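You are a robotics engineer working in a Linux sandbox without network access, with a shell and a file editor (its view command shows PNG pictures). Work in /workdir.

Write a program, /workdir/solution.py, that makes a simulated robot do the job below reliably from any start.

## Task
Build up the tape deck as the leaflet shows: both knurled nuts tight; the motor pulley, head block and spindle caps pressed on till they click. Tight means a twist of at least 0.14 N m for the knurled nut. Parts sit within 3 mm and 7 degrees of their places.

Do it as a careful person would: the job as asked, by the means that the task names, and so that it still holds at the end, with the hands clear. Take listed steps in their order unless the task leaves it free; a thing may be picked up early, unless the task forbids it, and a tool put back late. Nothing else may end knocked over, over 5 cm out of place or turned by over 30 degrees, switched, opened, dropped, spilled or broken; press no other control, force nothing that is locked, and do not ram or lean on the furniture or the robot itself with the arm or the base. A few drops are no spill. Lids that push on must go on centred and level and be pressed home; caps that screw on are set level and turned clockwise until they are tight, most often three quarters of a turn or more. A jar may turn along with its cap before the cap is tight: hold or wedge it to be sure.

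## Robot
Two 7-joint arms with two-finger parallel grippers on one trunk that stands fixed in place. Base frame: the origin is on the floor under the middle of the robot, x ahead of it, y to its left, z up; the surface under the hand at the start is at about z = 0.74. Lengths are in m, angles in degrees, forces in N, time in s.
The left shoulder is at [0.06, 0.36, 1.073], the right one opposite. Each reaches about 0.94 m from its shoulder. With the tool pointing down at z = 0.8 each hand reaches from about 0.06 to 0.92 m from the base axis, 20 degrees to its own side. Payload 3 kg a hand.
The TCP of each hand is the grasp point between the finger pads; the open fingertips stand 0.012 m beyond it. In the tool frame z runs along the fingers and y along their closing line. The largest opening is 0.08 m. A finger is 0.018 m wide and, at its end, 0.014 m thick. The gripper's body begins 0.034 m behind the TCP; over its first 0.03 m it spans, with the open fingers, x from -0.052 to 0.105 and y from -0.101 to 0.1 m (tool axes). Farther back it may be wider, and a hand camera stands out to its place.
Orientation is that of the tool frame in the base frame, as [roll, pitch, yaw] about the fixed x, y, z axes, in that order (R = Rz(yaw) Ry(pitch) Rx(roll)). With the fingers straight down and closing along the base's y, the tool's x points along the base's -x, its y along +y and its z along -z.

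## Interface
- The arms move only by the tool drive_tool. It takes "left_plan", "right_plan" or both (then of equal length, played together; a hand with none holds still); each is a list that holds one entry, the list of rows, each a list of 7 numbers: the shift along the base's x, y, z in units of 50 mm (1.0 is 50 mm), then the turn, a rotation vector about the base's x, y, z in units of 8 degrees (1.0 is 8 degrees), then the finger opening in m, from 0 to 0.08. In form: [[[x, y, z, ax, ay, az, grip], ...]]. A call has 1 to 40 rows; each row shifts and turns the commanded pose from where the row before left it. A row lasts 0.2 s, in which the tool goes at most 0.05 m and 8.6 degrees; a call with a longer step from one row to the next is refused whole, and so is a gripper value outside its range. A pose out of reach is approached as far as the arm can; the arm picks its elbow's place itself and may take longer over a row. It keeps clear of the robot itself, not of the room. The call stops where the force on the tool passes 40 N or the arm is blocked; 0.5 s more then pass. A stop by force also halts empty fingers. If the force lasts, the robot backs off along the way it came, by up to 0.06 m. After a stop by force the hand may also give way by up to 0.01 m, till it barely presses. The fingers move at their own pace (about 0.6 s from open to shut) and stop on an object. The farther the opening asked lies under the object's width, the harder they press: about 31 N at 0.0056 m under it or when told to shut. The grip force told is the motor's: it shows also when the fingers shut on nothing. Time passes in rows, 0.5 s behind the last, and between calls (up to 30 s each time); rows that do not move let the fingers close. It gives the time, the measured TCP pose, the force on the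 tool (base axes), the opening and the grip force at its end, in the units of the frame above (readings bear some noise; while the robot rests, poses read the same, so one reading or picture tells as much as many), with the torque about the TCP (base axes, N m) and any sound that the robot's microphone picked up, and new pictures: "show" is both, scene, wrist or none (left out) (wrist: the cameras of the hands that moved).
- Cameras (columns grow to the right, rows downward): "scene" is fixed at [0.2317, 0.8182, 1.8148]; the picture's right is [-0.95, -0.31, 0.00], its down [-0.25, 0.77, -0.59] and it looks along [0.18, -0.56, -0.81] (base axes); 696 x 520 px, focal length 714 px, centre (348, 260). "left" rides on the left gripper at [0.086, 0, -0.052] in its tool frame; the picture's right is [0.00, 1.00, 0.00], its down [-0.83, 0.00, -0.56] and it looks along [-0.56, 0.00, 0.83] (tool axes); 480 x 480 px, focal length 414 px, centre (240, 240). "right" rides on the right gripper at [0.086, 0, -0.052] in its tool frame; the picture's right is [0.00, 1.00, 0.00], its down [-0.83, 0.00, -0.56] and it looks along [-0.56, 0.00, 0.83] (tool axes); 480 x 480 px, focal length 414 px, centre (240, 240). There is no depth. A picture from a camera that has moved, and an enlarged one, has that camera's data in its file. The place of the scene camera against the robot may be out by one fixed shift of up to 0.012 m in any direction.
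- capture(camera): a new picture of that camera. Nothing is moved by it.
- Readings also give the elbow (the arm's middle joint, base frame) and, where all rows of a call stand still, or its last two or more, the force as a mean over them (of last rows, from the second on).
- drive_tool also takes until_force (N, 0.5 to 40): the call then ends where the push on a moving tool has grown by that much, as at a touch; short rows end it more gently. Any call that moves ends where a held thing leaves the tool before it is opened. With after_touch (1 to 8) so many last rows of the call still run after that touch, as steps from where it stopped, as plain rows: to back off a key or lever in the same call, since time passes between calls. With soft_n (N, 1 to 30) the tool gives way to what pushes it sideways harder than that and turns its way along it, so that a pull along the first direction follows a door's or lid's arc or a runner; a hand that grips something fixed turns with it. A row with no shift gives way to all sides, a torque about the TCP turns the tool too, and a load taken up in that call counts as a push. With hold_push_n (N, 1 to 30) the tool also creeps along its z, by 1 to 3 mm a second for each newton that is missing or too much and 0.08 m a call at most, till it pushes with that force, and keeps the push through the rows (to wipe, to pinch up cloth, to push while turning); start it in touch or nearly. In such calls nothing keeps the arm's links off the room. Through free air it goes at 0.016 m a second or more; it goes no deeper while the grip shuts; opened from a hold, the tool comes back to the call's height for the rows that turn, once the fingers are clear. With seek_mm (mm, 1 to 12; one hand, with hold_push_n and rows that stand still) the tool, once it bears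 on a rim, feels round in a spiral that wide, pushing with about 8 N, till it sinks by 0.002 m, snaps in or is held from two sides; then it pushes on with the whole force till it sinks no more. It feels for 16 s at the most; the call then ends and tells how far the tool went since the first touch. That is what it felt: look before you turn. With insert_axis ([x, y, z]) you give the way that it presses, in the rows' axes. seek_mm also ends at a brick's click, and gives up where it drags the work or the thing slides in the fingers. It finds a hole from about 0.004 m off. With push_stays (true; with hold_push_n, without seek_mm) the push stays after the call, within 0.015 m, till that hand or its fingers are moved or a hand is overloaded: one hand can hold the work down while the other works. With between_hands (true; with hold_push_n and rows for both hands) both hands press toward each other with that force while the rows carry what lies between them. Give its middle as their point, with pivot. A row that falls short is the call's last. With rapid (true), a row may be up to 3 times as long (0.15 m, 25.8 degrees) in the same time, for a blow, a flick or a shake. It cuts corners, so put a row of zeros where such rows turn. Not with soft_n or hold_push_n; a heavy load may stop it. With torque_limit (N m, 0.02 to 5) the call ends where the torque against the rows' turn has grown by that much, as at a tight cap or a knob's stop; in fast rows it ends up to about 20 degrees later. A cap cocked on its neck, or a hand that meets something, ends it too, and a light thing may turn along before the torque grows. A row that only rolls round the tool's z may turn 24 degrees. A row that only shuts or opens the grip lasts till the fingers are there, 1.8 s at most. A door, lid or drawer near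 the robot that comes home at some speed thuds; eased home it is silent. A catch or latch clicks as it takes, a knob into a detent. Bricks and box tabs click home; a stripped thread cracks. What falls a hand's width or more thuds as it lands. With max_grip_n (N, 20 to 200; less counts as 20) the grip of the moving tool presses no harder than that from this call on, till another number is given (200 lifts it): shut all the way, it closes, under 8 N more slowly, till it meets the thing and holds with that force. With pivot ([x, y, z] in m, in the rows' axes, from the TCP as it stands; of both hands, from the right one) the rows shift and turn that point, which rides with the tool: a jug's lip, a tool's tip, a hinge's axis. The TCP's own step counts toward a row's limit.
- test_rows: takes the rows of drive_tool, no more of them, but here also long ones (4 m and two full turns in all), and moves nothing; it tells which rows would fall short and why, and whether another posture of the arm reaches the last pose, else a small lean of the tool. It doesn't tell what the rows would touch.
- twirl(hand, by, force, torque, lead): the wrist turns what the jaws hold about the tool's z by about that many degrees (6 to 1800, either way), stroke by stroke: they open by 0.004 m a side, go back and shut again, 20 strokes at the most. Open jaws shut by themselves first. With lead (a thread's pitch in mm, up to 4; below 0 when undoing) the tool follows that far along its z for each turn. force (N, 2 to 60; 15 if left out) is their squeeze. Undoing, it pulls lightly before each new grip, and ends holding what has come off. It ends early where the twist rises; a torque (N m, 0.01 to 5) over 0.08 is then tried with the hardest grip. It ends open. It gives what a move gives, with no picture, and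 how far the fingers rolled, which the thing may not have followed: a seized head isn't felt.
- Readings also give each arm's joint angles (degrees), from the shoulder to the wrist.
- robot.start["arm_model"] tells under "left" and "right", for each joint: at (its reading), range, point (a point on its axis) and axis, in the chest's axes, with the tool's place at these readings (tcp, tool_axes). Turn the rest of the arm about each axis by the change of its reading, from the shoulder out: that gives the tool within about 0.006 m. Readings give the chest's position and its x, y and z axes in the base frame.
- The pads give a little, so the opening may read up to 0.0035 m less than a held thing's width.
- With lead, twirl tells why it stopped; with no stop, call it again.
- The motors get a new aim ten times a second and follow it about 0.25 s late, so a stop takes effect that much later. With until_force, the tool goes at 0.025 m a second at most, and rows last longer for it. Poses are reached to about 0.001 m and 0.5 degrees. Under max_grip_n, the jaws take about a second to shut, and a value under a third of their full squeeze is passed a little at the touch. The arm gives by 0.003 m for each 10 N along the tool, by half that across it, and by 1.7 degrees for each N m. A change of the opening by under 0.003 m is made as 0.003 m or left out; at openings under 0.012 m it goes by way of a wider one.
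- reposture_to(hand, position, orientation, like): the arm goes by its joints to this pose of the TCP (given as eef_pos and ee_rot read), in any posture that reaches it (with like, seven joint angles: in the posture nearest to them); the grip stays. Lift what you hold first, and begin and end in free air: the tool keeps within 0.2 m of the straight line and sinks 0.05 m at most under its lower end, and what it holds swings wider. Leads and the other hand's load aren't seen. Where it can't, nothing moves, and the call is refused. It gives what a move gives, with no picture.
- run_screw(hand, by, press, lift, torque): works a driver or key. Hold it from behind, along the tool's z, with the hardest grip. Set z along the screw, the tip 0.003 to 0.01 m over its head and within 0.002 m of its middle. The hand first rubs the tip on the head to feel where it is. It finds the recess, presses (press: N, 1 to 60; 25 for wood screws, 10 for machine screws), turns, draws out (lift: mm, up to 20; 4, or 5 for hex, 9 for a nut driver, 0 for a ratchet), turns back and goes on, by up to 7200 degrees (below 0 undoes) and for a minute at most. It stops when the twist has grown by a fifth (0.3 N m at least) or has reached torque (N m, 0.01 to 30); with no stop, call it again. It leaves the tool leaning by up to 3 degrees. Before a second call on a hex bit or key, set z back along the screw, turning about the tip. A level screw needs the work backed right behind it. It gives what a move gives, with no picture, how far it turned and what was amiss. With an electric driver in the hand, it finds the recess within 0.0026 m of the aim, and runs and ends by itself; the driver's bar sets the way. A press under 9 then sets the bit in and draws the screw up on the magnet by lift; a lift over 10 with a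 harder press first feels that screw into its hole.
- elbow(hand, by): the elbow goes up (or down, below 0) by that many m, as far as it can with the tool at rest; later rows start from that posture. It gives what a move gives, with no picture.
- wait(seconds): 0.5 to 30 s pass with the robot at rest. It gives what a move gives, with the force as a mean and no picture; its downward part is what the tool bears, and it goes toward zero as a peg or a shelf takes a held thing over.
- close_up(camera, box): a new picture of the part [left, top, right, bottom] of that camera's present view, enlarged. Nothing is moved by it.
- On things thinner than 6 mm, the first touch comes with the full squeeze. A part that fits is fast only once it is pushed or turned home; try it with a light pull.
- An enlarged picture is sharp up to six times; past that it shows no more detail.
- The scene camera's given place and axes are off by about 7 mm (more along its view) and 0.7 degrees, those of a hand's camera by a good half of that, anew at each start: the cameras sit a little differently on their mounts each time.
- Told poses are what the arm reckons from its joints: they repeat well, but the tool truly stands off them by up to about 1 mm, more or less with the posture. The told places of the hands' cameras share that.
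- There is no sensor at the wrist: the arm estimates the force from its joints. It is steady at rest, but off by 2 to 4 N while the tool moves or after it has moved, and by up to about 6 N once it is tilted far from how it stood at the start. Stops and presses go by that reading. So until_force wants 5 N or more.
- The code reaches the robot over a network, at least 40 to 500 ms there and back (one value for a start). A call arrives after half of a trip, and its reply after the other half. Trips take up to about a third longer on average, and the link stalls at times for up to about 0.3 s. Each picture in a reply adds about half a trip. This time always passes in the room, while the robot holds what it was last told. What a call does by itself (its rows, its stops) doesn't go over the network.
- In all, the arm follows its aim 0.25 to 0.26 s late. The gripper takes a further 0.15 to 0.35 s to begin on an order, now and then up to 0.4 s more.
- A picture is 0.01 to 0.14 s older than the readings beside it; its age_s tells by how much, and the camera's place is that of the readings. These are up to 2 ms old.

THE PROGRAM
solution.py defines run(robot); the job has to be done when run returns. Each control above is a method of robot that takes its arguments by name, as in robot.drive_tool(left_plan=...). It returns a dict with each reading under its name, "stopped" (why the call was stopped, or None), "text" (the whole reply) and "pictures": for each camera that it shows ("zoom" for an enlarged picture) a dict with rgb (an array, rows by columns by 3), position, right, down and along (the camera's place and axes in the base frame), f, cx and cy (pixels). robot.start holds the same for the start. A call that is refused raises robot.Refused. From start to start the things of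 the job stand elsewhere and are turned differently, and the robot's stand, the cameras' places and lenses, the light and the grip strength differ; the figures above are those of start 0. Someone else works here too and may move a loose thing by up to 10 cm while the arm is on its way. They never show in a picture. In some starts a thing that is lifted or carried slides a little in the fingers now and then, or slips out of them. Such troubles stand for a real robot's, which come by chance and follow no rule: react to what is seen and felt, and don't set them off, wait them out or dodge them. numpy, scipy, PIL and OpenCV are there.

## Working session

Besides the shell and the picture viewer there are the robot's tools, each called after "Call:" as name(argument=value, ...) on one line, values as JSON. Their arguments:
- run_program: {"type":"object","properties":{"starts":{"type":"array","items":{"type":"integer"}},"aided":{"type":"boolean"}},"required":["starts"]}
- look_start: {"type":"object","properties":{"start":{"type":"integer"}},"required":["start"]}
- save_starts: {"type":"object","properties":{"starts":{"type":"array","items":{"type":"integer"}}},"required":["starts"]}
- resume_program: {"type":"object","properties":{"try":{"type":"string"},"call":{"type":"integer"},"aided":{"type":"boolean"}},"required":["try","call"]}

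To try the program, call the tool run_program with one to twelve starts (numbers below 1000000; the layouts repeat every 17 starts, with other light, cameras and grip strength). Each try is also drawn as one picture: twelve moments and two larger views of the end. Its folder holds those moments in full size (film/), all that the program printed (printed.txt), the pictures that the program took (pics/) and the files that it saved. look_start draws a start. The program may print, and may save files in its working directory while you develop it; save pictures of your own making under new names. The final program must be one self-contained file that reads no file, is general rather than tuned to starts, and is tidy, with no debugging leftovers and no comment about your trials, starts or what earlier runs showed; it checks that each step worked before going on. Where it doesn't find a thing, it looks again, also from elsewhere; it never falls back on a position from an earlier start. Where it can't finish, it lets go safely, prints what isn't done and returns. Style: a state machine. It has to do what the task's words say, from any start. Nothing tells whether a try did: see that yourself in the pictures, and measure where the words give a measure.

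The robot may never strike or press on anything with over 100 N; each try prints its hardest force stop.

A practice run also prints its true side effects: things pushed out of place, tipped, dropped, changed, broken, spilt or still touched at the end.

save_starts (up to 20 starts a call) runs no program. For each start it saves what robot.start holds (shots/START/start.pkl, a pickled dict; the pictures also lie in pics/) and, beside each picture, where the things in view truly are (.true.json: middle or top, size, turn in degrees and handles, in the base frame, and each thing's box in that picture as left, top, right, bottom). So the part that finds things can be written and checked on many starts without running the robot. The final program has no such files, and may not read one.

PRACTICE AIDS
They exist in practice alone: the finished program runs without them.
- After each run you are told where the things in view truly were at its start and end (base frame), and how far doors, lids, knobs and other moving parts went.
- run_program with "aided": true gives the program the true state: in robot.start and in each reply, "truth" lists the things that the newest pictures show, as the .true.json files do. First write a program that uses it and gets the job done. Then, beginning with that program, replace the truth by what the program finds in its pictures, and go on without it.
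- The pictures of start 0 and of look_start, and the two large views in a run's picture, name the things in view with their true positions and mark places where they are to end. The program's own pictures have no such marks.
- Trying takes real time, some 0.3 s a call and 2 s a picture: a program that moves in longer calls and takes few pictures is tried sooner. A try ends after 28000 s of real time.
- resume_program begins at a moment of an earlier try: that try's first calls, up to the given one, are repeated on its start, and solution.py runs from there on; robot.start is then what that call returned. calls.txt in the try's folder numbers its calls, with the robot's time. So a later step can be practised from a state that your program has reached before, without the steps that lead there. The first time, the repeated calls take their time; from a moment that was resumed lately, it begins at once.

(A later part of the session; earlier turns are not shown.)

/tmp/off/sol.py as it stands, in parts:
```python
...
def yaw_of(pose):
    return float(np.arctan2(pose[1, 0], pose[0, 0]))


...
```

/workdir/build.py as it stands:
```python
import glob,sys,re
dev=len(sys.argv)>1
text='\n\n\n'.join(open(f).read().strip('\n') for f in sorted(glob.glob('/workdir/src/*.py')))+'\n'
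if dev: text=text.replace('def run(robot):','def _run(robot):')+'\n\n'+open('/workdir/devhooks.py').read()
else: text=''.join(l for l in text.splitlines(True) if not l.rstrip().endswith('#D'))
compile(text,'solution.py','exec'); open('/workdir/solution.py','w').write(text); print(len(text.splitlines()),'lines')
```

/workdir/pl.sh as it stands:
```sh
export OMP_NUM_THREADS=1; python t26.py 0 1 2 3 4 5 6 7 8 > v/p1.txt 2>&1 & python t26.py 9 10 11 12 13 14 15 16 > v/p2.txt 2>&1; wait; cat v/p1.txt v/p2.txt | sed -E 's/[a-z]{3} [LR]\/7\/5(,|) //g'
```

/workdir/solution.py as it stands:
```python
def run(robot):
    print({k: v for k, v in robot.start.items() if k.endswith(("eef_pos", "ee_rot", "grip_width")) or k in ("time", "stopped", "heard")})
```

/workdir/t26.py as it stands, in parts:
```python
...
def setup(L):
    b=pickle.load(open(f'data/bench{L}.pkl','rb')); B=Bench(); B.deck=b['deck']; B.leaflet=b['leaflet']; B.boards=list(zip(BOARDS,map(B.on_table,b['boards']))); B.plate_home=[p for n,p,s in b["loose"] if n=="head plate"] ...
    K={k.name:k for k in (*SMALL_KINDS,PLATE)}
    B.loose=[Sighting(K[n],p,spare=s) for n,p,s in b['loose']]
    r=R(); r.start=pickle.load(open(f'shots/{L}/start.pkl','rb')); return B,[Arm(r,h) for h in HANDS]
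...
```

```bash
cd /workdir && grep -H "^calibrated" runs/0[23]*/log.txt | sed -E 's/runs\///; s/\/log.txt:calibrated//' | awk '{print $1,$2, ($0 ~ /\[\]$/ ? "re":"first")}' | sort -k3,3 -k2,2n | awk '{printf "%s:%s:%s  ", $1,$2,$3} END{print ""}' | fold -w 220; sed -n 1,207p src/d_fit.py
```

```text
030_start110:0.6317:first  030_start110:0.6455:first  030_start110:0.6463:first  030_start110:0.6485:first  030_start110:0.6486:first  030_start110:0.6494:first  030_start116:0.6503:first  030_start110:0.6507:first  030_
start110:0.651:first  030_start110:0.6519:first  028_start99:0.6525:first  030_start110:0.6528:first  030_start110:0.653:first  030_start110:0.6533:first  030_start110:0.6542:first  030_start110:0.6548:first  030_start11
2:0.6556:first  030_start114:0.6564:first  030_start110:0.6565:first  028_start99:0.6579:first  030_start114:0.6583:first  030_start114:0.6588:first  029_start106:0.6591:first  030_start112:0.6598:first  030_start114:0.6
604:first  030_start114:0.6607:first  028_start99:0.6608:first  030_start116:0.6613:first  030_start114:0.6618:first  030_start119:0.6622:first  030_start114:0.6625:first  030_start112:0.6626:first  030_start119:0.6636:f
irst  028_start99:0.6645:first  030_start119:0.6645:first  030_start110:0.6649:first  030_start119:0.665:first  030_start119:0.6652:first  030_start119:0.6653:first  030_start116:0.666:first  030_start119:0.666:first  03
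0_start116:0.6662:first  030_start116:0.6666:first  030_start119:0.6666:first  030_start110:0.667:first  030_start119:0.6673:first  030_start119:0.6673:first  030_start119:0.6674:first  028_start93:0.6679:first  030_star
t116:0.6679:first  030_start119:0.668:first  030_start116:0.6682:first  030_start116:0.6683:first  030_start116:0.6684:first  030_start116:0.6688:first  030_start116:0.6691:first  030_start119:0.6691:first  030_start119:
0.6691:first  030_start119:0.6692:first  030_start119:0.6697:first  030_start116:0.6699:first  030_start116:0.6701:first  030_start116:0.6707:first  030_start116:0.6708:first  030_start113:0.672:first  030_start113:0.672
1:first  026_start73:0.6731:first  027_start84:0.6731:first  030_start113:0.6732:first  030_start113:0.6733:first  030_start113:0.6744:first  030_start112:0.6748:first  028_start93:0.6758:first  030_start114:0.676:first 
 030_start113:0.6786:first  030_start113:0.6787:first  030_start113:0.679:first  030_start114:0.679:first  030_start113:0.6795:first  030_start113:0.6796:first  027_start74:0.6803:first  030_start113:0.6803:first  030_st
art113:0.6805:first  030_start113:0.6813:first  027_start74:0.6814:first  030_start113:0.6818:first  029_start101:0.6822:first  030_start113:0.6828:first  030_start110:0.6833:first  027_start84:0.6841:first  027_start84:
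0.6843:first  028_start89:0.6845:first  029_start102:0.685:first  027_start74:0.6857:first  027_start74:0.6859:first  030_start113:0.6868:first  030_start111:0.6869:first  030_start111:0.6871:first  029_start102:0.6873:f
irst  029_start101:0.6874:first  027_start74:0.6875:first  028_start99:0.6877:first  030_start111:0.6877:first  027_start74:0.688:first  030_start116:0.6884:first  030_start111:0.6885:first  030_start111:0.6887:first  02
6_start71:0.6905:first  028_start93:0.6905:first  028_start97:0.6909:first  028_start87:0.6915:first  030_start111:0.6917:first  027_start84:0.692:first  028_start97:0.6921:first  030_start111:0.6923:first  026_start77:0
.6926:first  027_start84:0.6935:first  028_start97:0.6938:first  030_start112:0.6938:first  030_start113:0.6939:first  028_start97:0.6943:first  027_start84:0.6949:first  028_start99:0.6954:first  028_start97:0.6956:firs
t  030_start110:0.6956:first  028_start87:0.6957:first  028_start91:0.6959:first  030_start116:0.6959:first  027_start77:0.6963:first  028_start97:0.6964:first  028_start91:0.6966:first  028_start89:0.6967:first  028_sta
rt89:0.6969:first  030_start112:0.6971:first  030_start119:0.6971:first  028_start99:0.6973:first  030_start115:0.6986:first  028_start99:0.7:first  028_start93:0.7001:first  030_start112:0.7002:first  026_start83:0.7008
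:first  028_start87:0.701:first  027_start73:0.7013:first  028_start97:0.702:first  028_start91:0.7025:first  028_start93:0.7027:first  028_start97:0.7029:first  028_start97:0.703:first  028_start95:0.7044:first  030_sta
rt110:0.7048:first  030_start112:0.7048:first  028_start89:0.7052:first  028_start85:0.7055:first  027_start74:0.7056:first  030_start112:0.7058:first  030_start111:0.7062:first  028_start85:0.7065:first  027_start73:0.7
069:first  028_start93:0.707:first  028_start93:0.7077:first  029_start104:0.7078:first  028_start93:0.7079:first  028_start93:0.708:first  028_start99:0.7086:first  027_start77:0.7088:first  027_start77:0.7092:first  03
0_start119:0.7092:first  030_start113:0.7094:first  028_start91:0.7095:first  027_start78:0.7097:first  030_start119:0.7104:first  028_start93:0.7105:first  028_start93:0.7105:first  026_start77:0.7112:first  028_start99
:0.7112:first  028_start93:0.7115:first  028_start93:0.7121:first  027_start77:0.7123:first  030_start116:0.7124:first  028_start99:0.7126:first  027_start73:0.7128:first  029_start104:0.713:first  028_start93:0.7137:fir
st  028_start93:0.7139:first  027_start77:0.7141:first  027_start78:0.7142:first  027_start78:0.7147:first  028_start93:0.7148:first  028_start91:0.715:first  028_start93:0.7151:first  022_start49:0.7152:first  030_start
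116:0.7154:first  028_start89:0.7161:first  028_start85:0.7162:first  028_start97:0.7163:first  027_start77:0.7167:first  026_start83:0.717:first  028_start89:0.717:first  027_start73:0.7172:first  028_start89:0.7174:fir
st  028_start87:0.7181:first  028_start97:0.7183:first  030_start116:0.7183:first  027_start78:0.7186:first  030_start116:0.7191:first  027_start78:0.7193:first  028_start93:0.7199:first  027_start73:0.7202:first  028_st
art89:0.7204:first  022_start43:0.7207:first  028_start89:0.7207:first  028_start93:0.7208:first  028_start91:0.7214:first  030_start116:0.7215:first  028_start97:0.7217:first  027_start78:0.7225:first  030_start116:0.72
26:first  030_start115:0.7227:first  028_start89:0.723:first  027_start73:0.7231:first  027_start78:0.7233:first  030_start113:0.7237:first  027_start73:0.724:first  027_start73:0.7245:first  028_start97:0.7252:first  03
0_start111:0.7252:first  028_start87:0.7257:first  029_start101:0.7259:first  027_start83:0.7266:first  026_start78:0.7267:first  029_start107:0.7268:first  027_start83:0.7275:first  030_start111:0.728:first  028_start89
:0.7284:first  028_start95:0.7286:first  028_start95:0.7286:first  027_start83:0.7288:first  028_start87:0.729:first  027_start77:0.7294:first  027_start73:0.7298:first  030_start116:0.73:first  026_start73:0.7301:first 
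 026_start84:0.7301:first  028_start87:0.7304:first  029_start107:0.7305:first  030_start113:0.7305:first  030_start114:0.7305:first  028_start87:0.7309:first  030_start111:0.7313:first  026_start80:0.7316:first  028_sta
rt87:0.7319:first  028_start97:0.7319:first  027_start73:0.7323:first  028_start97:0.7326:first  028_start93:0.733:first  028_start85:0.7332:first  028_start95:0.7332:first  030_start111:0.7335:first  028_start87:0.7338:
first  029_start101:0.7341:first  023_start58:0.7343:first  029_start104:0.7343:first  026_start71:0.7352:first  028_start87:0.7354:first  029_start109:0.7356:first  027_start77:0.7358:first  028_start97:0.7361:first  02
2_start46:0.7362:first  028_start93:0.7362:first  028_start95:0.7362:first  029_start104:0.7363:first  028_start85:0.7364:first  023_start63:0.7366:first  023_start55:0.7367:first  022_start46:0.7369:first  023_start61:0
.7374:first  028_start87:0.7375:first  030_start114:0.7375:first  029_start108:0.7376:first  030_start113:0.7377:first  026_start74:0.7382:first  030_start115:0.7383:first  030_start116:0.7386:first  029_start104:0.7391:
first  029_start107:0.7393:first  028_start85:0.7395:first  028_start87:0.7396:first  030_start119:0.7409:first  029_start104:0.7411:first  026_start73:0.7413:first  030_start110:0.7413:first  022_start46:0.7414:first  0
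28_start89:0.7417:first  034_start120:0.7417:first  028_start87:0.7418:first  029_start104:0.7418:first  022_start46:0.7419:first  028_start87:0.7421:first  022_start46:0.7422:first  030_start115:0.7423:first  022_start4
6:0.7425:first  030_start114:0.7425:first  023_start63:0.7428:first  028_start87:0.7429:first  029_start104:0.7432:first  028_start87:0.7433:first  029_start107:0.7433:first  030_start112:0.7434:first  030_start119:0.743
4:first  029_start104:0.7435:first  022_start46:0.7436:first  023_start54:0.7438:first  030_start114:0.7438:first  029_start107:0.7442:first  026_start77:0.7444:first  023_start52:0.7445:first  030_start112:0.7446:first 
 022_start46:0.7447:first  023_start51:0.7447:first  022_start46:0.7455:first  030_start113:0.7456:first  030_start115:0.7464:first  030_start113:0.7465:first  022_start46:0.7466:first  029_start104:0.7466:first  029_sta
rt104:0.7467:first  029_start104:0.7469:first  029_start108:0.747:first  027_start69:0.7471:first  028_start97:0.7472:first  022_start46:0.7474:first  029_start104:0.7474:first  022_start46:0.7476:first  027_start69:0.74
79:first  023_start65:0.748:first  030_start114:0.748:first  022_start46:0.7481:first  029_start105:0.7481:first  028_start85:0.7484:first  022_start46:0.7486:first  022_start46:0.7486:first  027_start84:0.7487:first  02
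8_start97:0.7487:first  027_start69:0.7491:first  027_start69:0.7493:first  028_start99:0.7495:first  023_start64:0.75:first  022_start36:0.7501:first  029_start104:0.7502:first  026_start80:0.7509:first  034_start125:0.
7509:first  027_start69:0.7511:first  028_start87:0.7515:first  028_start95:0.7519:first  030_start115:0.7519:first  028_start89:0.7529:first  028_start91:0.7533:first  028_start91:0.7535:first  030_start116:0.7538:first
  028_start89:0.7539:first  030_start115:0.7539:first  034_start128:0.754:first  023_start65:0.7544:first  027_start77:0.7545:first  030_start113:0.7545:first  027_start69:0.7546:first  034_start128:0.7548:first  027_sta
rt69:0.755:first  028_start91:0.7552:first  028_start87:0.7553:first  027_start70:0.7556:first  027_start69:0.7557:first  029_start106:0.7557:first  029_start109:0.7558:first  028_start97:0.7562:first  027_start84:0.7563
:first  028_start97:0.7568:first  030_start110:0.7571:first  030_start110:0.7571:first  028_start85:0.7572:first  028_start85:0.7577:first  028_start87:0.7578:first  023_start67:0.758:first  030_start116:0.758:first  030
_start115:0.7592:first  030_start119:0.7592:first  028_start85:0.7593:first  027_start70:0.7594:first  029_start102:0.7595:first  028_start85:0.7601:first  028_start85:0.7601:first  029_start104:0.7601:first  028_start85
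:0.7603:first  028_start97:0.7605:first  028_start89:0.7606:first  028_start85:0.7609:first  028_start89:0.7609:first  027_start70:0.7617:first  030_start116:0.7617:first  030_start116:0.7617:first  027_start84:0.7618:fi
rst  030_start111:0.7619:first  023_start59:0.7624:first  030_start115:0.7634:first  027_start70:0.7635:first  027_start70:0.7635:first  026_start74:0.7637:first  027_start70:0.7639:first  029_start103:0.7642:first  028_
start85:0.7678:first  030_start113:0.7678:first  028_start87:0.7684:first  026_start69:0.7692:first  028_start99:0.7694:first  022_start43:0.7699:first  028_start99:0.7702:first  027_start69:0.7704:first  028_start91:0.7
706:first  028_start97:0.7707:first  030_start115:0.7708:first  026_start74:0.7713:first  027_start70:0.7719:first  029_start100:0.7721:first  026_start84:0.7723:first  028_start87:0.7724:first  028_start99:0.7724:first 
 026_start70:0.7729:first  030_start111:0.773:first  027_start74:0.7745:first  030_start111:0.775:first  027_start70:0.776:first  027_start84:0.7764:first  028_start91:0.7771:first  030_start111:0.7788:first  026_start84
:0.7799:first  028_start99:0.7807:first  023_start62:0.7814:first  028_start91:0.7821:first  028_start91:0.786:first  028_start91:0.787:first  034_start121:0.7921:first  023_start59:0.7979:first  
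# ---------------------------------------------------------------- fitting shapes to pictures

EDGE_CONTRAST = 0.035
BLACK_LEVEL = 24
MOUNT_FREEDOM = np.r_[3 * MM, 3 * MM, 6 * MM, np.full(3, 0.5 * DEG)]


@dataclass(eq=False)
class Mount:
    """How a hand's camera truly sits, against where it is told to sit."""
    error: np.ndarray = field(default_factory=frame)


class View:
    """One picture, with the pose of its camera and of the fingers in front of it."""

    def __init__(self, picture, mount, opening):
        self.rgb = np.ascontiguousarray(picture["rgb"])
        self.f, self.middle = picture["f"], np.array([picture["cx"], picture["cy"]]) - 0.5
        u, _, vt = np.linalg.svd(np.c_[picture["right"], picture["down"], picture["along"]])
        self.told = frame(u @ vt, picture["position"])
        self.mount, self.opening = mount, opening
        self._levels = {}

    @property
    def pose(self):
        return self.told @ self.mount.error

    @property
    def tool(self):
        return self.told @ invert(CAMERA)

    @property
    def eye(self):
        return self.pose[:3, 3]

    def taken_from(self, tool):
        """The same picture, had the tool stood there."""
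        view = copy(self)
        view.told = tool @ CAMERA
        return view

    def project(self, points):
        """Pixels and depths of points in the base frame."""
        local = apply(invert(self.pose), points)
        depth = np.maximum(local[..., 2], 1e-3)
        return self.middle + self.f * local[..., :2] / depth[..., None], depth

    def inside(self, pixels, border=0.0):
        size = np.array(self.rgb.shape[1::-1]) - 1
        return ((pixels >= border) & (pixels <= size - border)).all(-1)

    def finger_blockers(self):
        return [(FINGER_SHADE, pose) for pose in finger_poses(self.tool, self.opening)]

    def open_to(self, points, blockers=()):
        """Which points are hidden neither by the fingers nor by the blockers, (shape, pose)."""
        shown = np.ones(len(points), bool)
        for shape, pose in [*blockers, *self.finger_blockers()]:
            local = invert(pose)
            shown &= ~shape.hides(apply(local, points), apply(local, self.eye))
        return shown

    def mask(self, blockers, height):
        """255 for the pixels that the fingers and the blockers leave free above that height."""
        mask = np.full(self.rgb.shape[:2], 255, np.uint8)
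        for shape, pose in [*blockers, *self.finger_blockers()]:
            for corners in (apply(pose, hull) for hull in shape.hulls):
                if corners[:, 2].max() > height:
                    pixels = self.project(corners)[0].clip(-2e4, 2e4)
                    cv2.fillConvexPoly(mask, cv2.convexHull(pixels.astype(np.int32)), 0)
        return mask

    def level(self, blur):
        """The picture, blurred by about so many pixels."""
        key = int(round(2 * np.log2(max(blur, 0.7))))
        if key not in self._levels:
            self._levels[key] = cv2.GaussianBlur(self.rgb, (0, 0), 2 ** (key / 2))
        return self._levels[key]


def sample(image, pixels):
    return cv2.remap(image, pixels.astype(np.float32), None, cv2.INTER_LINEAR,
                     borderMode=cv2.BORDER_REPLICATE).astype(np.float32)


@dataclass
class Trace:
    """A shape's outline in one view."""
    points: np.ndarray      # in the base frame
    pixels: np.ndarray
    normals: np.ndarray     # across the outline, in the picture
    across: np.ndarray      # the same direction in the base frame
    lengths: np.ndarray     # of outline that each point stands for, in m
    scale: np.ndarray       # m per pixel


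def trace(shape, pose, view, blockers=()):
    points, tangents, lengths = shape.outline(apply(invert(pose), view.eye))
    points, tangents = apply(pose, points), tangents @ pose[:3, :3].T
    pixels, depth = view.project(points)
    across = np.cross(tangents, unit(points - view.eye))
    foreshortening = np.linalg.norm(across, axis=1)
    keep = view.inside(pixels, 2) & (foreshortening > 0.15) & (depth > 0.02)
    keep[keep] = view.open_to(points[keep], blockers)
    across = unit(across[keep])
    flat = across @ view.pose[:3, :2]
    size = np.linalg.norm(flat, axis=1)
    return Trace(points[keep], pixels[keep], flat / size[:, None], across,
                 (lengths * foreshortening)[keep], depth[keep] * size / view.f)


def edges_near(view, line, reach):
    """The three clearest picture edges across each point of a trace: offsets in m, strengths."""
    scale = float(np.median(line.scale))
    step = max(0.6, reach / scale / 9)
    count = max(4, int(np.ceil(reach / scale / step))) + 2
    steps = np.arange(-count, count + 1) * step
    image = view.level(0.8 * step)
    pixels = line.pixels[:, None] + steps[:, None] * line.normals[:, None]
    along = line.normals[:, None, ::-1] * (1, -1) * max(1.3 * step, min(4.0, 0.25 * MM / scale))
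    before, middle, after = (sample(image, pixels + k * along) for k in (-1, 0, 1))
    profile = (before + middle + after) / 3
    rise, brightness = profile[:, 2:] - profile[:, :-2], profile[:, 2:-2] + BLACK_LEVEL
    slope = np.linalg.norm(rise, axis=2)
    left, centre, right = slope[:, :-2], slope[:, 1:-1], slope[:, 2:]
    contrast = np.linalg.norm(rise[:, 1:-1] / brightness, axis=2)
    sideways = np.linalg.norm((after - before)[:, 2:-2] / brightness, axis=2) * step / np.linalg.norm(along[0])
    strength = contrast ** 2 / (contrast ** 2 + EDGE_CONTRAST ** 2 + 4 * sideways ** 2)
    strength *= (centre > left) & (centre >= right) & view.inside(pixels[:, 2:-2])
    offsets = steps[2:-2] + step * 0.5 * (right - left) / np.maximum(2 * centre - left - right, 1e-6)
    best = np.argsort(-strength * (1 + contrast), axis=1)[:, :3]
    strength = np.take_along_axis(strength, best, 1)
    offsets = np.take_along_axis(offsets, best, 1) * (strength > 0)
    return offsets * line.scale[:, None], strength


@dataclass
class Fit:
    pose: np.ndarray
    support: float          # share of the outline that lies on picture edges
    length: float           # of the outline in view, in m
    shifts: np.ndarray      # by which each view would have the thing elsewhere

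    @property
    def evidence(self):
        return (self.support - 0.4) * self.length


def refine(shape, pose, views, reaches, freedom, blockers=(), slack=0.5 * MM, pivot=(0, 0, 0), mounts=()):
    """Draws a pose onto the picture edges, searching ever less far (reaches, in m).

    freedom is how far the pose may be off along and about each base axis, turning about
    the pivot; slack is how far the views may disagree with each other. The given camera mounts
    are corrected as well.
    """
    to_shape = frame(None, -np.array(pivot))
    pose = start = pose @ invert(to_shape)
    count = len(views)
    shifts = np.zeros((count, 3))
    first_mount = 6 + 3 * count
    stiffness = np.diag(np.r_[np.asarray(freedom, float), np.full(3 * count, slack),
                              np.tile(MOUNT_FREEDOM, len(mounts))] ** -2.0)
    support = length = 0.0
    for reach in reaches:
        rows = []
        for i, view in enumerate(views):
            line = trace(shape, shifted(pose, shifts[i]) @ to_shape, view, blockers)
            if len(line.points) < 4:
                continue
            slopes = np.zeros((len(line.points), len(stiffness)))
            slopes[:, :3] = slopes[:, 6 + 3 * i:9 + 3 * i] = line.across
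            slopes[:, 3:6] = np.cross(line.points - pose[:3, 3] - shifts[i], line.across)
            sight = line.points.mean(0) - view.eye
            size_doubt = sight * (0.15 * line.scale[0] + 0.03 * MM) / np.linalg.norm(line.points.std(0))
            stiffness[6 + 3 * i:9 + 3 * i, 6 + 3 * i:9 + 3 * i] = np.linalg.inv(
                slack ** 2 * np.eye(3) + np.outer(size_doubt, size_doubt))
            if view.mount in mounts:
                column = first_mount + 6 * mounts.index(view.mount)
                slopes[:, column:column + 6] = -np.c_[
                    line.across @ view.told[:3, :3],
                    np.cross(line.points - view.eye, line.across) @ view.told[:3, :3]]
            rows.append((slopes, *edges_near(view, line, reach), line.lengths,
                         np.hypot(0.45 * line.scale, 0.1 * MM)))
        if not rows:
            return Fit(pose @ to_shape, 0.0, 0.0, shifts)
        slopes, offsets, strength, lengths, noise = (np.concatenate(part) for part in zip(*rows))
        so_far = np.concatenate([twist_between(start, pose), shifts.ravel(),
                                 *(twist_between(frame(), mount.error) for mount in mounts)])
        step = np.zeros(len(so_far))
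        for width in reach * np.geomspace(0.6, 0.15, 6):
            blur = np.maximum(noise, width)[:, None]
            match = strength * np.exp(-0.5 * ((offsets - (slopes @ step)[:, None]) / blur) ** 2)
            match /= match.sum(1, keepdims=True) + 0.15
            weights = match.sum(1) * lengths / (4 * MM) / blur[:, 0] ** 2
            aims = (match * offsets).sum(1) / np.maximum(match.sum(1), 1e-9)
            step = np.linalg.solve(slopes.T @ (weights[:, None] * slopes) + stiffness,
                                   slopes.T @ (weights * aims) - stiffness @ so_far)
        pose, shifts = nudged(pose, step[:6]), shifts + step[6:first_mount].reshape(-1, 3)
        for mount, twist in zip(mounts, step[first_mount:].reshape(-1, 6)):
            mount.error = nudged(mount.error, twist)
        misses = (offsets - (slopes @ step)[:, None]) / (2 * noise[:, None])
        length = float(lengths.sum())
        support = float((strength * np.exp(-0.5 * misses ** 2)).max(1) @ lengths) / length
    return Fit(pose @ to_shape, support, length, shifts)
```

```bash
cd /workdir && cat src/c_models.py | sed -n 1,251p
```

```text
# ---------------------------------------------------------------- the things, measured in mm

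TABLE = 0.7407      # as the arms reckon it, which sag a little

# The camera on its nominal mount, in the tool frame.
CAMERA = frame(np.c_[Y, unit((-0.8269, 0, -0.5623)), unit((-0.5623, 0, 0.8269))], (0.086, 0, -0.052))


def finger_poses(tool, opening):
    """Frames in the middle of both gripping faces; the second finger is the first, mirrored."""
    return (tool @ frame(None, (0, opening / 2, 0)),
            tool @ frame(np.diag([1.0, -1.0, 1.0]), (0, -opening / 2, 0)))


FINGER_SHADE = Shape(1).solid((-10.5, -2, -7), (10.5, 15.5, 13)).solid((-12, 5, -40), (12, 28, -4))

# The deck's frame lies about in the middle of its foot; y points to the reels.
DECK_TOP = 36.0
PINS = {  # x, y, radius and height of the post, height of the pin
    "flywheel": (22, -39, 6, 2, 28), "idler": (22, 7.2, 6, 4, 26), "motor": (22, 33.4, 7, 3, 15),
    "stud 1": (-86, -47, 7, 22, 38), "stud 2": (86, -47, 7, 22, 38),
    "guide 1": (-113, -2, 6, 27, 48), "guide 2": (113, -2, 6, 27, 48),
    "reel 1": (-84, 53, 8, 18, 54), "reel 2": (84, 53, 8, 18, 54),
}


def pin_profile(foot, tip, radius=2.45):
    return [(radius, foot, "steel"), (radius, tip - 0.85), (radius - 0.85, tip), (0, tip)]


def deck_shape():
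    shape = Shape(2.0).prism([(-125.6, -82.5), (125.6, -82.5), (125.6, 84.4), (-125.6, 84.4)],
                             DECK_TOP, DECK_TOP)
    shape.edges[:, 13] *= 0.4
    for name, (x, y, radius, post, tip) in PINS.items():
        if name.startswith("stud"):
            angles = np.arange(6) * np.pi / 3 + np.pi / 2
            shape.prism(np.c_[x + radius * np.cos(angles), y + radius * np.sin(angles)],
                        DECK_TOP, DECK_TOP + post)
            shape.tubes = np.vstack([shape.tubes, np.array(
                [x, y, 0.84 * radius, 0, DECK_TOP + 0.02, DECK_TOP + post - 0.02]) * MM])
            shape.lathe(pin_profile(post, tip), (x, y, DECK_TOP))
        else:
            shape.lathe([(radius, 0, "brass"), (radius, post, "brass")] + pin_profile(post, tip),
                        (x, y, DECK_TOP))
    for x, y in ((119.2, 77.9), (-119.2, 77.9), (119.2, -76.1), (-119.2, -76.1), (5, 50.9), (39, 50.9)):
        shape.ring((x, y, DECK_TOP + 0.2), 2.4)
    return shape.solid((-128, -86, 0), (128, 86, DECK_TOP - 0.2))


DECK = deck_shape()


def head_block_shape():
    shape = Shape(1.2).block((-17.85, -8.85, 0), (17.85, 8.85, 21.8), 1.5, "black")
    for side, seam in ((-1, 10.9), (1, 12)):
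        shape.line((-17, 8.85, seam), (17, 8.85, seam), Y, Y, weight=0.5)
        for x in (-17.85, 17.85):
            shape.line((x, -8, seam), (x, 8, seam), unit(x * X), unit(x * X), weight=0.5)
        shape.block((9 * side - 5.6, -12.95, 5.2), (9 * side + 5.6, -8, 17.2), 0.8, "steel")
        shape.ring((11 * side, 0, 0), 2.6, (0, -1), (0, -1))
    shape.loop([(-15, -7.25, 21.8), (15, -7.25, 21.8), (15, -4.05, 21.8), (-15, -4.05, 21.8)], Z)
    shape.colours[(shape.skin[:, 5] > 0.9) & (np.abs(shape.skin[:, 1] + 5.6 * MM) < 1.8 * MM)] = "yellow"
    return shape


PLATE_TOP = 5.0
PINCH_PIN, HEAD_PINS = (22, -8), ((-43, 11), (-21, 11))


def plate_shape():
    corners = [(92.2 * sx + 5.8 * np.cos(angle), 16.2 * sy + 5.8 * np.sin(angle))
               for k, (sx, sy) in enumerate(((1, 1), (-1, 1), (-1, -1), (1, -1)))
               for angle in (k + np.linspace(0, 1, 4)) * np.pi / 2]
    shape = Shape(2.0).prism(corners, 0, PLATE_TOP, upright_edges=False)
    shape.solid((-97, -21.7, 0), (97, 21.7, PLATE_TOP))
    shape.patch((-96, -22, PLATE_TOP), (96, 22, PLATE_TOP), Z, "blue")
    for x, y, radius in ((-86, 0, 2.8), (86, 0, 2.8), (22, 8, 5.6)):
        shape.ring((x, y, PLATE_TOP), radius)
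    shape.lathe(pin_profile(0, 21), (*PINCH_PIN, PLATE_TOP))
    for pin in HEAD_PINS:
        shape.lathe(pin_profile(0, 9, 1.9), (*pin, PLATE_TOP))
    return shape


@dataclass(eq=False)
class Grip:
    """Where the fingers can take a part: along a line midway between two faces."""
    width: float
    start: np.ndarray
    end: np.ndarray
    across: np.ndarray = None   # the way that the fingers shut; any, about a round part

    @cached_property
    def line(self):
        """Points on the line, one for each mm."""
        along = spread(0, 1, MM / np.linalg.norm(self.end - self.start))[:, None]
        return self.start + along * (self.end - self.start)


def grip(width, start, end, across=None):
    return Grip(width * MM, np.array(start) * MM, np.array(end) * MM, across)


@dataclass(eq=False)
class Kind:
    """A kind of part. Its frame lies in the middle of its foot as it is to stand on the deck."""
    name: str
    shape: Shape
    height: float
    grips: tuple = ()
    topple: float = 0.0     # the tilt from which it no longer falls back onto its foot
    round: bool = True
    reversible: bool = False

    @property
    def middle(self):
        return self.height / 2 * Z

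    @cached_property
    def points(self):
        return self.shape.edges[:, :3]

    @cached_property
    def radius(self):
        return float(np.linalg.norm(self.points[:, :2], axis=1).max())

    def bottom(self, pose):
        """The height of its lowest point."""
        return float(apply(pose, self.points)[:, 2].min())

    def tilt(self, upward):
        """Its tilt when its axis has this upward part."""
        return np.arccos(np.clip(np.abs(upward) if self.reversible else upward, -1, 1))


def turned_part(name, step, topple, waists, profile, reversible=False):
    """A round part. The fingers take it by a waist, (lowest z, highest z, width), or by its ends."""
    shape, height = Shape(step).lathe([(2.7, 0.9), *profile], bore=profile[-1][0]), profile[-1][1]
    grips = [grip(width, low * Z, high * Z) for low, high, width in waists]
    grips.append(grip(height, (-3.5, 0, height / 2), (3.5, 0, height / 2), Z))
    return Kind(name, shape, height * MM, tuple(grips), topple * DEG, reversible=reversible)


PULLEY = turned_part("motor pulley", 0.8, 35, ((14.5, 23.5, 12), (0.5, 13, 15.8)), [
    (3.3, 0, "brass"), (7.4, 0), (7.9, 0.5, "brass"), (7.9, 12.9), (6.1, 14, "brass"), (6.1, 23.2),
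    (5.4, 23.9, "brass"), (0, 23.9)])
FLYWHEEL = turned_part("flywheel", 1.5, 70, ((16, 45, 9.8), (0, 14, 54.6)), [
    (3.7, 0, "brass"), (27.3, 0, "brass"), (27.3, 14.2, "brass"), (21.7, 14.2, "brass"),
    (11.8, 14.2, "brass"), (4.9, 14.2, "steel"), (4.9, 28.3, "steel"), (4.9, 45), (3.9, 46, "steel"),
    (0, 46)])
IDLER = turned_part("idler wheel", 1.2, 66, ((9.5, 19.5, 13.8), (1, 8, 34.4)), [
    (3.7, 0, "steel"), (11.5, 0, "black"), (16.2, 0), (17.2, 1, "black"), (17.2, 7.8),
    (16.2, 8.8, "black"), (11.5, 8.8, "steel"), (6.9, 8.8, "steel"), (6.9, 19.5), (6.4, 20, "steel"),
    (2.6, 20)])
NUT = turned_part("knurled nut", 0.8, 33, ((5, 14, 18),), [
    (3.2, 0, "steel"), (5.6, 0, "steel"), (5.6, 5.3, "steel"), (9.3, 5.3, "steel"), (9.3, 13.4),
    (8.8, 14, "steel"), (2.75, 14)])
NUT_PITCH = 0.8 * MM
PINCH = turned_part("pinch roller", 0.9, 45, ((1, 17, 20.2),), [
    (3.7, 0), (4.6, 0, "black"), (9.4, 0), (10.1, 0.7, "black"), (10.1, 17.3), (9.4, 18, "black"),
    (4.6, 18, "brass"), (2.6, 18)], reversible=True)
GUIDE = turned_part("guide roller", 0.8, 40, ((0, 18, 15.6),), [
    (3.5, 0, "white"), (7.85, 0, "white"), (7.85, 4.5), (6.7, 5.5, "white"), (6.7, 12.4),
    (7.85, 13.4, "white"), (7.85, 17.9, "white"), (3.35, 17.9)], reversible=True)
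REEL = turned_part("reel table", 1.5, 70, ((13.5, 25.5, 13.8), (0, 12, 49.2)), [
    (3.7, 0, "white"), (24.1, 0), (24.7, 0.6, "white"), (24.7, 11.5), (24.15, 12, "white"),
    (22.75, 12.4, "green"), (10.75, 12.4, "white"), (6.9, 12, "white"), (6.9, 25.3), (6.4, 25.8, "white"),
    (2.75, 25.8)])
CAP = turned_part("spindle cap", 0.8, 40, ((0, 13, 15),), [
    (3.5, 0, "red"), (7.55, 0, "red"), (7.55, 9.2, "red"), (7.55, 12.8, "red"), (4.05, 15.9, "red"), (0, 15.9)])
HEAD = Kind("head block", head_block_shape(), 21.8 * MM,
            (grip(36, 2 * Z, 20 * Z, X), grip(21.9, (0, -1.95, 5.5), (0, -1.95, 16), Y)), 37 * DEG, False)
PLATE = Kind("head plate", plate_shape(), PLATE_TOP * MM,
             (grip(44, (-45, 0, 2.5), (45, 0, 2.5), Y), grip(4.9, (*PINCH_PIN, 7), (*PINCH_PIN, 25))), 70 * DEG, False)
SMALL_KINDS = (PULLEY, FLYWHEEL, IDLER, NUT, PINCH, GUIDE, REEL, CAP, HEAD)


@dataclass(eq=False)
class Seat:
    """A part's place on the deck."""
    kind: Kind
    place: np.ndarray       # of its foot, in the deck's frame
    rise: float             # how far above that it is clear of the pins
    rest: float             # how far above that it rests till it is pressed or screwed on
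    clicks: bool = False
    screws: bool = False


def seat(kind, at, height, rise, rest=0.0, **fastening):
    return Seat(kind, np.array([*at[:2], DECK_TOP + height]) * MM, rise * MM, rest * MM, **fastening)


SEATS = (  # in the leaflet's order
    seat(PULLEY, PINS["motor"], 3, 12, 2, clicks=True), seat(FLYWHEEL, PINS["flywheel"], 2, 26),
    seat(IDLER, PINS["idler"], 4, 22), seat(PLATE, (0, -47), 22, 26),
    *(seat(NUT, PINS[name], 27, 11, 5, screws=True) for name in ("stud 1", "stud 2")),
    seat(PINCH, (22, -55), 27, 21), seat(HEAD, (-32, -36), 27, 9, 1, clicks=True),
    *(seat(GUIDE, PINS[name], 27, 21) for name in ("guide 1", "guide 2")),
    *(seat(REEL, PINS[name], 18, 36) for name in ("reel 1", "reel 2")),
    *(seat(CAP, PINS[name], 44, 10, 1.5, clicks=True) for name in ("reel 1", "reel 2")),
)


def board_shape(pegs, bars=()):
    shape = Shape(3.0).block((-155, -85, 0), (155, 85, BOARD_TOP), colour="wood")
    shape.step = 1.0
    for peg in pegs:
        shape.lathe([(1.8, 0, "wood"), (1.8, 7, "wood"), (0, 7)], (*peg, BOARD_TOP))
    for x in bars:
        shape.block((x - 5, 0, BOARD_TOP), (x + 5, 70, BOARD_TOP + 12), colour="wood")
    return shape


BOARD_TOP = 10.0
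PLAIN_BOARD = board_shape(())
BOARDS = (board_shape([(-45, -45), (10, -45), (65, -45), (120, -45), (135, 35)]),
          board_shape([(-115, -45), (-55, -45), (110, -45)], (-60, 60)))


def leaflet_shape():
    """The leaflet's frame lies in the middle of its foot line; its printed face looks along -x."""
    shape = Shape(4.0)
    heights = [*range(0, 130, 10), *range(130, 313, 26)]
    for low, high in zip(heights, heights[1:]):
        shape.solid((0.5, -212, low - 0.2), (90, 212, high))
    for height, half_width in ((0, 210), (7, 203), (93, 203)):
        shape.line((0, -half_width, height), (0, half_width, height), -X, -X)
    for y in (-210, -203, 203, 210):
        shape.line((0, y, 0), (0, y, 200), -X, -X)
    return shape


LEAFLET, LEAFLET_LEAN = leaflet_shape(), frame(turn(32 * DEG * Y))

# Till the bench is known, the hands stay above this.
UNSEEN = Shape(1).solid((200, -700, 0), (760, 700, 150)).solid((760, -700, 0), (1200, 700, 280))

# Well beside the boards other things may stand; the hands stay above them.
CLUTTER = Shape(1).solid((-350, 235, 0), (450, 600, 90))

# Ranges of log(red / green), log(green / blue) and brightness under the lights that occur.
COLOURS = {
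    "black": ((0.03, 0.32), (0.03, 0.34), (0, 95)), "blue": ((-0.8, 0.05), (-0.6, -0.03), (20, 255)),
    "brass": ((0.12, 0.6), (0.58, 2.0), (20, 255)), "green": ((-0.4, -0.02), (0.2, 0.5), (40, 200)),
    "red": ((0.55, 3.0), (-0.1, 0.7), (15, 255)), "steel": ((-0.06, 0.25), (-0.06, 0.31), (50, 255)),
    "white": ((-0.06, 0.24), (-0.06, 0.32), (110, 255)), "yellow": ((0.0, 0.22), (0.42, 1.5), (90, 255)),
    "wood": ((0.15, 0.45), (0.28, 0.7), (60, 255)),
}
```

```bash
cd /workdir && sed -n 140,305p src/e_search.py; cat t26.py
```

```text
    busy = cv2.GaussianBlur(total / np.maximum(seen, 1), (0, 0), 2)
    return [grid.place(cell) for cell in peaks(busy, count, int(9 * MM / grid.cell)) if busy[cell] > 0.04]


@cache
def attitudes(kind):
    """The ways that a kind may lie: rotations, and how high its middle then is."""
    def turned(tips, count):
        return [turn(yaw * Z) @ turn(np.array(tip) * DEG)
                for tip in tips for yaw in np.arange(count) * 2 * np.pi / count]

    if not kind.round:
        rotations = turned([0 * X, 90 * X, -90 * X, 180 * X, 90 * Y, -90 * Y], 24) + turned(
            [27 * X, -27 * X, 27 * Y, -27 * Y], 18)
    elif kind.reversible:
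        rotations = turned([0 * X], 1) + turned([35 * X, 60 * X], 10) + turned([90 * X], 24)[:12]
    else:
        rotations = (turned([0 * X, 180 * X], 1) + turned([28 * X, 58 * X, 120 * X, 148 * X], 12)
                     + turned([90 * X], 24))
    rotations = np.array(rotations)
    return rotations, -((kind.points - kind.middle) @ rotations[:, 2].T).min(0)


@cache
def aspect(kind, polar, azimuth):
    """A fixed number of outline and skin points, about the middle, as seen from that way (degrees)."""
    eye = kind.middle + 0.3 * turn(azimuth * DEG * Z) @ turn(polar * DEG * Y) @ Z
    points, tangents, lengths = kind.shape.outline(eye)
    lengths = lengths * np.linalg.norm(np.cross(tangents, unit(eye - points)), axis=1)
    chosen = np.searchsorted(np.cumsum(lengths), spread(0, lengths.sum(), lengths.sum() / 48))
    skin, colours = kind.shape.surface(eye)
    some = np.linspace(0, len(skin) - 1, 16).astype(int)
    names = list(COLOURS)
    return (np.r_[points[chosen], skin[some]] - kind.middle, tangents[chosen],
            [names.index(colour) for colour in colours[some]], lengths.sum())


def worth(support, colour):
    """What a mm of outline counts for, when so much of edges and colours agrees."""
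    return support * (0.35 + 0.65 * colour) - 0.27


class Patch:
    """The views of the surroundings of a spot, laid flat, to try parts in all attitudes there."""

    def __init__(self, views, spot, radius, ground, blockers):
        self.spot, self.ground, self.level = np.array(spot[:2]), ground, ground + 10 * MM
        self.grid = Grid(self.spot - radius - 65 * MM, self.spot + radius + 65 * MM, MM)
        self.reach = int(radius / MM)
        self.views, self.windows = views, []
        ranges = np.array(list(COLOURS.values()), np.float32)[:, None, None]
        for view in views:
            flat, shown = laid_flat(view, self.grid, self.level, blockers)
            colours = colour_fit(np.exp(flat[::2, ::2]) - BLACK_LEVEL, ranges).repeat(2, 1).repeat(2, 2)
            maps = np.r_[np.where(shown, edge_maps(flat, 0.14, 1), 0.35),
                         np.where(shown, colours[:, :flat.shape[0], :flat.shape[1]], 0.6)]
            self.windows.append(np.lib.stride_tricks.sliding_window_view(
                (255 * maps).astype(np.uint8), (2 * self.reach + 1,) * 2, (1, 2)))

    def guesses(self, kind, count):
        """The best (worth, pose) for a kind of part, each in another attitude."""
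        rotations, heights = attitudes(kind)
        middles = np.c_[np.tile(self.spot, (len(heights), 1)), self.ground + heights]
        total = 0.0
        for view, windows in zip(self.views, self.windows):
            sight = np.einsum("hji,hj->hi", rotations, unit(view.eye - middles))
            polar = np.rint(np.arccos(sight[:, 2].clip(-1, 1)) / (10 * DEG)).astype(int) * 10
            azimuth = np.arctan2(sight[:, 1], sight[:, 0])
            spin = Rotation.from_rotvec((azimuth * kind.round)[:, None] * Z).as_matrix()
            azimuth = np.rint(azimuth / (20 * DEG)).astype(int) * 20 * (not kind.round)
            points, tangents, colours, lengths = (
                np.array(column) for column in zip(*map(partial(aspect, kind), polar, azimuth)))
            to_base = (rotations @ spin).transpose(0, 2, 1)
            rays, tangents = points @ to_base + middles[:, None] - view.eye, tangents @ to_base
            rays = rays / rays[..., 2:]
            tangents = tangents - rays[:, :tangents.shape[1]] * tangents[..., 2:]
            cells = self.grid.index(view.eye + rays * (self.level - view.eye[2])) - self.reach
            cells = cells.clip(0, windows.shape[1] - 1)
            found = windows[np.c_[direction_of(tangents), DIRECTIONS + colours], cells[..., 0], cells[..., 1]]
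            support, colour = (part.sum(1, dtype=np.uint16) / np.float32(255 * part.shape[1])
                               for part in np.split(found, [tangents.shape[1]], 1))
            total = total + worth(support, colour) * np.sqrt(lengths)[:, None, None]
        best = total.reshape(len(total), -1).max(1) / len(self.views)
        guesses = []
        for i in np.argsort(-best)[:count]:
            offset = (np.array(np.unravel_index(total[i].argmax(), total[i].shape)) - self.reach) * MM
            guesses.append((best[i], frame(rotations[i], middles[i] + (*offset, 0) - rotations[i] @ kind.middle)))
        return guesses


@dataclass(eq=False)
class Sighting:
    kind: Kind
    pose: np.ndarray
    support: float = 0.0
    colour: float = 0.0
    length: float = 0.0     # of its outline in one view
    spare: bool = False     # it is faint, or better sightings make up the number of such parts

    @property
    def middle(self):
        return apply(self.pose, self.kind.middle)

    @property
    def worth(self):
        return worth(self.support, self.colour) * np.sqrt(self.length)

    @property
    def sure(self):
        """Whether a close view bears it out."""
        return self.support > 0.47 and self.colour > 0.4

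    @property
    def tilt(self):
        return float(self.kind.tilt(self.pose[2, 2]))

    def covers(self, spot):
        return np.linalg.norm(self.middle[:2] - spot[:2]) < self.kind.radius + 4 * MM

    def is_like(self, other):
        """Whether both are of one kind in about one attitude."""
        turned = self.pose[:3, :3].T @ other.pose[:3, :3]
        return self.kind is other.kind and (self.kind.tilt(turned[2, 2]) if self.kind.round
                                            else np.linalg.norm(turn_vector(turned))) < 20 * DEG

    def overlaps(self, other):
        return ((self.kind is PLATE) == (other.kind is PLATE) and
                np.linalg.norm(self.middle - other.middle) < 0.6 * (self.kind.radius + other.kind.radius))


def examine(kind, pose, views, blockers, freedom, reaches=(3, 2, 1.3, 0.9), slack=0.6 * MM):
    """Fits a part to the views, turning it about its middle, and judges the result."""
    fit = refine(kind.shape, pose, views, np.array(reaches) * MM, freedom, blockers,
                 slack=slack, pivot=kind.middle)
    colour = colour_share(kind.shape, [shifted(fit.pose, shift) for shift in fit.shifts], views, blockers)
    return Sighting(kind, fit.pose, fit.support, colour, fit.length / len(views))


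def locate(kind, pose, views, blockers, freedom):
    """Where views from one posture of the arm have a part that is near this pose."""
    reaches = (8, 5, 3.5, 2.5, 1.5, 1, 0.7, 0.5)
    return max((examine(kind, pose, views, blockers, freedom, reaches[first:], 0.08 * MM) for first in (4, 2, 0)),
               key=lambda seen: seen.support)


def views_of(place, views, blockers, count):
    """The nearest views that show the place and what is close around it."""
    around = place + 9 * MM * np.r_[np.eye(3), -np.eye(3)[:2]]
    shown = [(view.inside(view.project(around)[0], 4) & view.open_to(around, blockers)).mean() for view in views]
    order = sorted(range(len(views)), key=lambda i: (-shown[i], np.linalg.norm(views[i].eye - place)))
    return [views[i] for i in order[:count] if shown[i] >= max(0.4, max(shown) - 0.3)]


def recognise(kinds, views, spot, radius, ground, blockers, tries):
    """Sightings of these kinds around a spot, the best first."""
    views = views_of(np.r_[spot[:2], ground + 8 * MM], views, blockers, 3)
    if not views:
        return []
    patch = Patch(views, spot, radius, ground, blockers)
    guesses = sorted(((score, kind, pose) for kind in kinds for score, pose in patch.guesses(kind, tries[1])),
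                     key=lambda guess: -guess[0])
    sightings = [examine(kind, pose, views, blockers, ROUGH_FREEDOM)
                 for score, kind, pose in guesses[:tries[0]] if score > 0.02]
    return sorted(sightings, key=lambda sighting: -sighting.worth)


from dev import *
class R: pass
def setup(L):
    b=pickle.load(open(f'data/bench{L}.pkl','rb')); B=Bench(); B.deck=b['deck']; B.leaflet=b['leaflet']; B.boards=list(zip(BOARDS,map(B.on_table,b['boards']))); B.plate_home=[p for n,p,s in b["loose"] if n=="head plate"][0]
    K={k.name:k for k in (*SMALL_KINDS,PLATE)}
    B.loose=[Sighting(K[n],p,spare=s) for n,p,s in b['loose']]
    r=R(); r.start=pickle.load(open(f'shots/{L}/start.pkl','rb')); return B,[Arm(r,h) for h in HANDS]
def snap(p):
    if tilt_of(facing(p.kind,p.pose,Z))<7*DEG: p.pose=facing(p.kind,p.pose,Z); p.pose=frame(turn_between(p.pose[:3,2],Z)@p.pose[:3,:3],p.pose[:3,3])
def ground(B,p):
    low=apply(p.pose,p.kind.points)[:,2].min()
    g=min(B.grounds(p.middle,p.kind.radius),key=lambda g:abs(g-low))
    if abs(g-low)<4*MM: p.pose=shifted(p.pose,(g-low)*Z)
def lean(t): return int(round(np.arcsin(t[2,0])/DEG))
if __name__=='__main__':
  for L in map(int,sys.argv[1:]):
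    B,arms=setup(L); out=[]; t0=time.time()
    for seat in SEATS:
        part=[p for p in B.loose if p.kind is seat.kind and not p.spare][0]; txt=seat.kind.name[:3]
        for k in range(5):
            snap(part); ground(B,part); P=Planner(B,arms,part,seat,[])
            try: g=P.pick()
            except Setback as e: txt+='!!!NOPICK'; break
            held=g.held; f=P.fit(g)
            lee=B.space(without=part,near=part.middle).best_openings([g.tool],g.width,[(g.opening-g.width)/2])[1][0]
            if f:
                l2=P.seat_space.best_openings([f.tool],f.width,[(f.opening-f.width)/2])[1][0]
                txt+=' %s%s/%.0f/%.0f'%(g.arm.hand[0].upper(),'' if abs(lean(g.tool))<3 else lean(g.tool),lee*1e3,l2*1e3)+('w%d'%(g.width*1e3) if g.width!=part.kind.grips[0].width else ''); break
            r=P.rest(g); new=r.tool@held; t=part.kind.tilt(new[2,2])
            txt+=' [%d %s%d/%.0f>%d t%d]'%(part.tilt/DEG,g.arm.hand[0].upper(),lean(g.tool),lee*1e3,lean(r.tool),t/DEG)+'%s'%('' if (d:=apply(new,part.kind.points)[:,2].min()-P.space.height(apply(new,part.kind.middle)))<5e-4 else 'd%.0f'%(d*1e3))
            ax=new[:3,2]; goal=Z if t<part.kind.topple else (unit(ax*(1,1,0)) if t<125*DEG else -Z)
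            Rn=turn_between(ax,goal)@new[:3,:3]; low=apply(new,part.kind.points)[:,2].min(); mid=apply(new,part.kind.middle)
            part.pose=frame(Rn,mid-Rn@part.kind.middle); part.pose[2,3]+=low-apply(part.pose,part.kind.points)[:,2].min()
        B.loose.remove(part); B.assembly=B.assembly.joined(seat.kind.shape,seat.place); out.append(txt)
    print(L,', '.join(out),'t%d'%(time.time()-t0),flush=True)
```

View /workdir/start0/pics/000_scene.png

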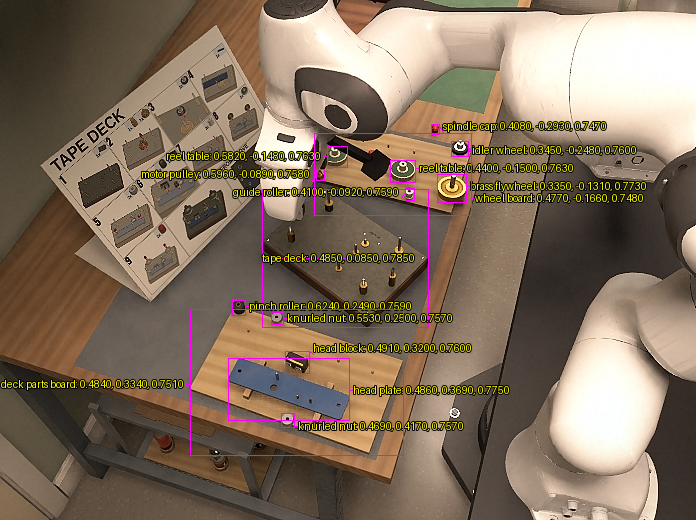

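```bash
cd /workdir && python build.py dev >/dev/null; cat > u28.py <<'E'
from t26 import *
for L in range(17):
    B,arms=setup(L)
    print(L,'deck',B.deck[:2,3].round(3),int(np.degrees(yaw_of(B.deck))),[(p[:2,3].round(3).tolist(),int(np.degrees(yaw_of(p)))) for _,p in B.boards],'leaf',B.leaflet[:2,3].round(2),int(np.degrees(yaw_of(B.leaflet))))
E
python u28.py; bash pl.sh > v/pl_before.txt; cat v/pl_before.txt
```

```text
0 deck [0.484 0.085] 157 [([0.477, -0.164], 0), ([0.483, 0.334], -2)] leaf [0.72 0.08] -15
1 deck [0.48  0.136] 176 [([0.495, -0.101], 0), ([0.489, 0.381], 0)] leaf [0.71 0.11] -6
2 deck [0.563 0.13 ] 93 [([0.64, -0.119], 0), ([0.64, 0.381], 0)] leaf [0.82 0.13] 1
3 deck [ 0.631 -0.017] -24 [([0.65, -0.275], -2), ([0.63, 0.226], -3)] leaf [ 0.85 -0.05] 5
4 deck [0.514 0.088] 24 [([0.544, -0.17], 0), ([0.525, 0.342], -1)] leaf [0.75 0.  ] -2
5 deck [0.577 0.082] 152 [([0.591, -0.17], 0), ([0.567, 0.346], 0)] leaf [0.79 0.12] 6
6 deck [0.51  0.041] -96 [([0.49, -0.218], 0), ([0.477, 0.292], 0)] leaf [0.72 0.08] -12
7 deck [0.555 0.088] -92 [([0.539, -0.169], 0), ([0.539, 0.331], 0)] leaf [ 0.74 -0.  ] 4
8 deck [0.592 0.103] -172 [([0.589, -0.119], 0), ([0.586, 0.371], -6)] leaf [0.81 0.05] 1
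9 deck [0.61 0.18] -90 [([0.591, -0.069], 0), ([0.591, 0.431], 0)] leaf [0.81 0.17] 3
10 deck [ 0.451 -0.013] 35 [([0.44, -0.27], 0), ([0.44, 0.231], 0)] leaf [ 0.66 -0.01] -7
11 deck [ 0.559 -0.02 ] -89 [([0.545, -0.286], 3), ([0.542, 0.232], -2)] leaf [ 0.77 -0.02] -9
12 deck [0.642 0.14 ] -12 [([0.644, -0.107], 0), ([0.641, 0.382], 0)] leaf [0.85 0.01] 0
13 deck [0.659 0.186] -90 [([0.615, -0.05], 1), ([0.621, 0.431], 4)] leaf [0.84 0.23] 0
14 deck [0.521 0.081] -91 [([0.489, -0.167], 2), ([0.481, 0.327], -2)] leaf [0.69 0.07] -4
15 deck [0.589 0.049] 9 [([0.593, -0.223], 0), ([0.599, 0.28], 1)] leaf [ 0.81 -0.01] 6
16 deck [ 0.465 -0.032] -91 [([0.44, -0.27], 0), ([0.433, 0.232], 5)] leaf [0.62 0.09] 1
Traceback (most recent call last):
  File "/workdir/t26.py", line 21, in <module>
    snap(part); ground(B,part); P=Planner(B,arms,part,seat,[])
    ~~~~^^^^^^
  File "/workdir/t26.py", line 9, in snap
    if tilt_of(facing(p.kind,p.pose,Z))<7*DEG: p.pose=facing(p.kind,p.pose,Z); p.pose=frame(turn_between(p.pose[:3,2],Z)@p.pose[:3,:3],p.pose[:3,3])
       ^^^^^^^
NameError: name 'tilt_of' is not defined
Traceback (most recent call last):
  File "/workdir/t26.py", line 21, in <module>
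    snap(part); ground(B,part); P=Planner(B,arms,part,seat,[])
    ~~~~^^^^^^
  File "/workdir/t26.py", line 9, in snap
    if tilt_of(facing(p.kind,p.pose,Z))<7*DEG: p.pose=facing(p.kind,p.pose,Z); p.pose=frame(turn_between(p.pose[:3,2],Z)@p.pose[:3,:3],p.pose[:3,3])
       ^^^^^^^
NameError: name 'tilt_of' is not defined
```

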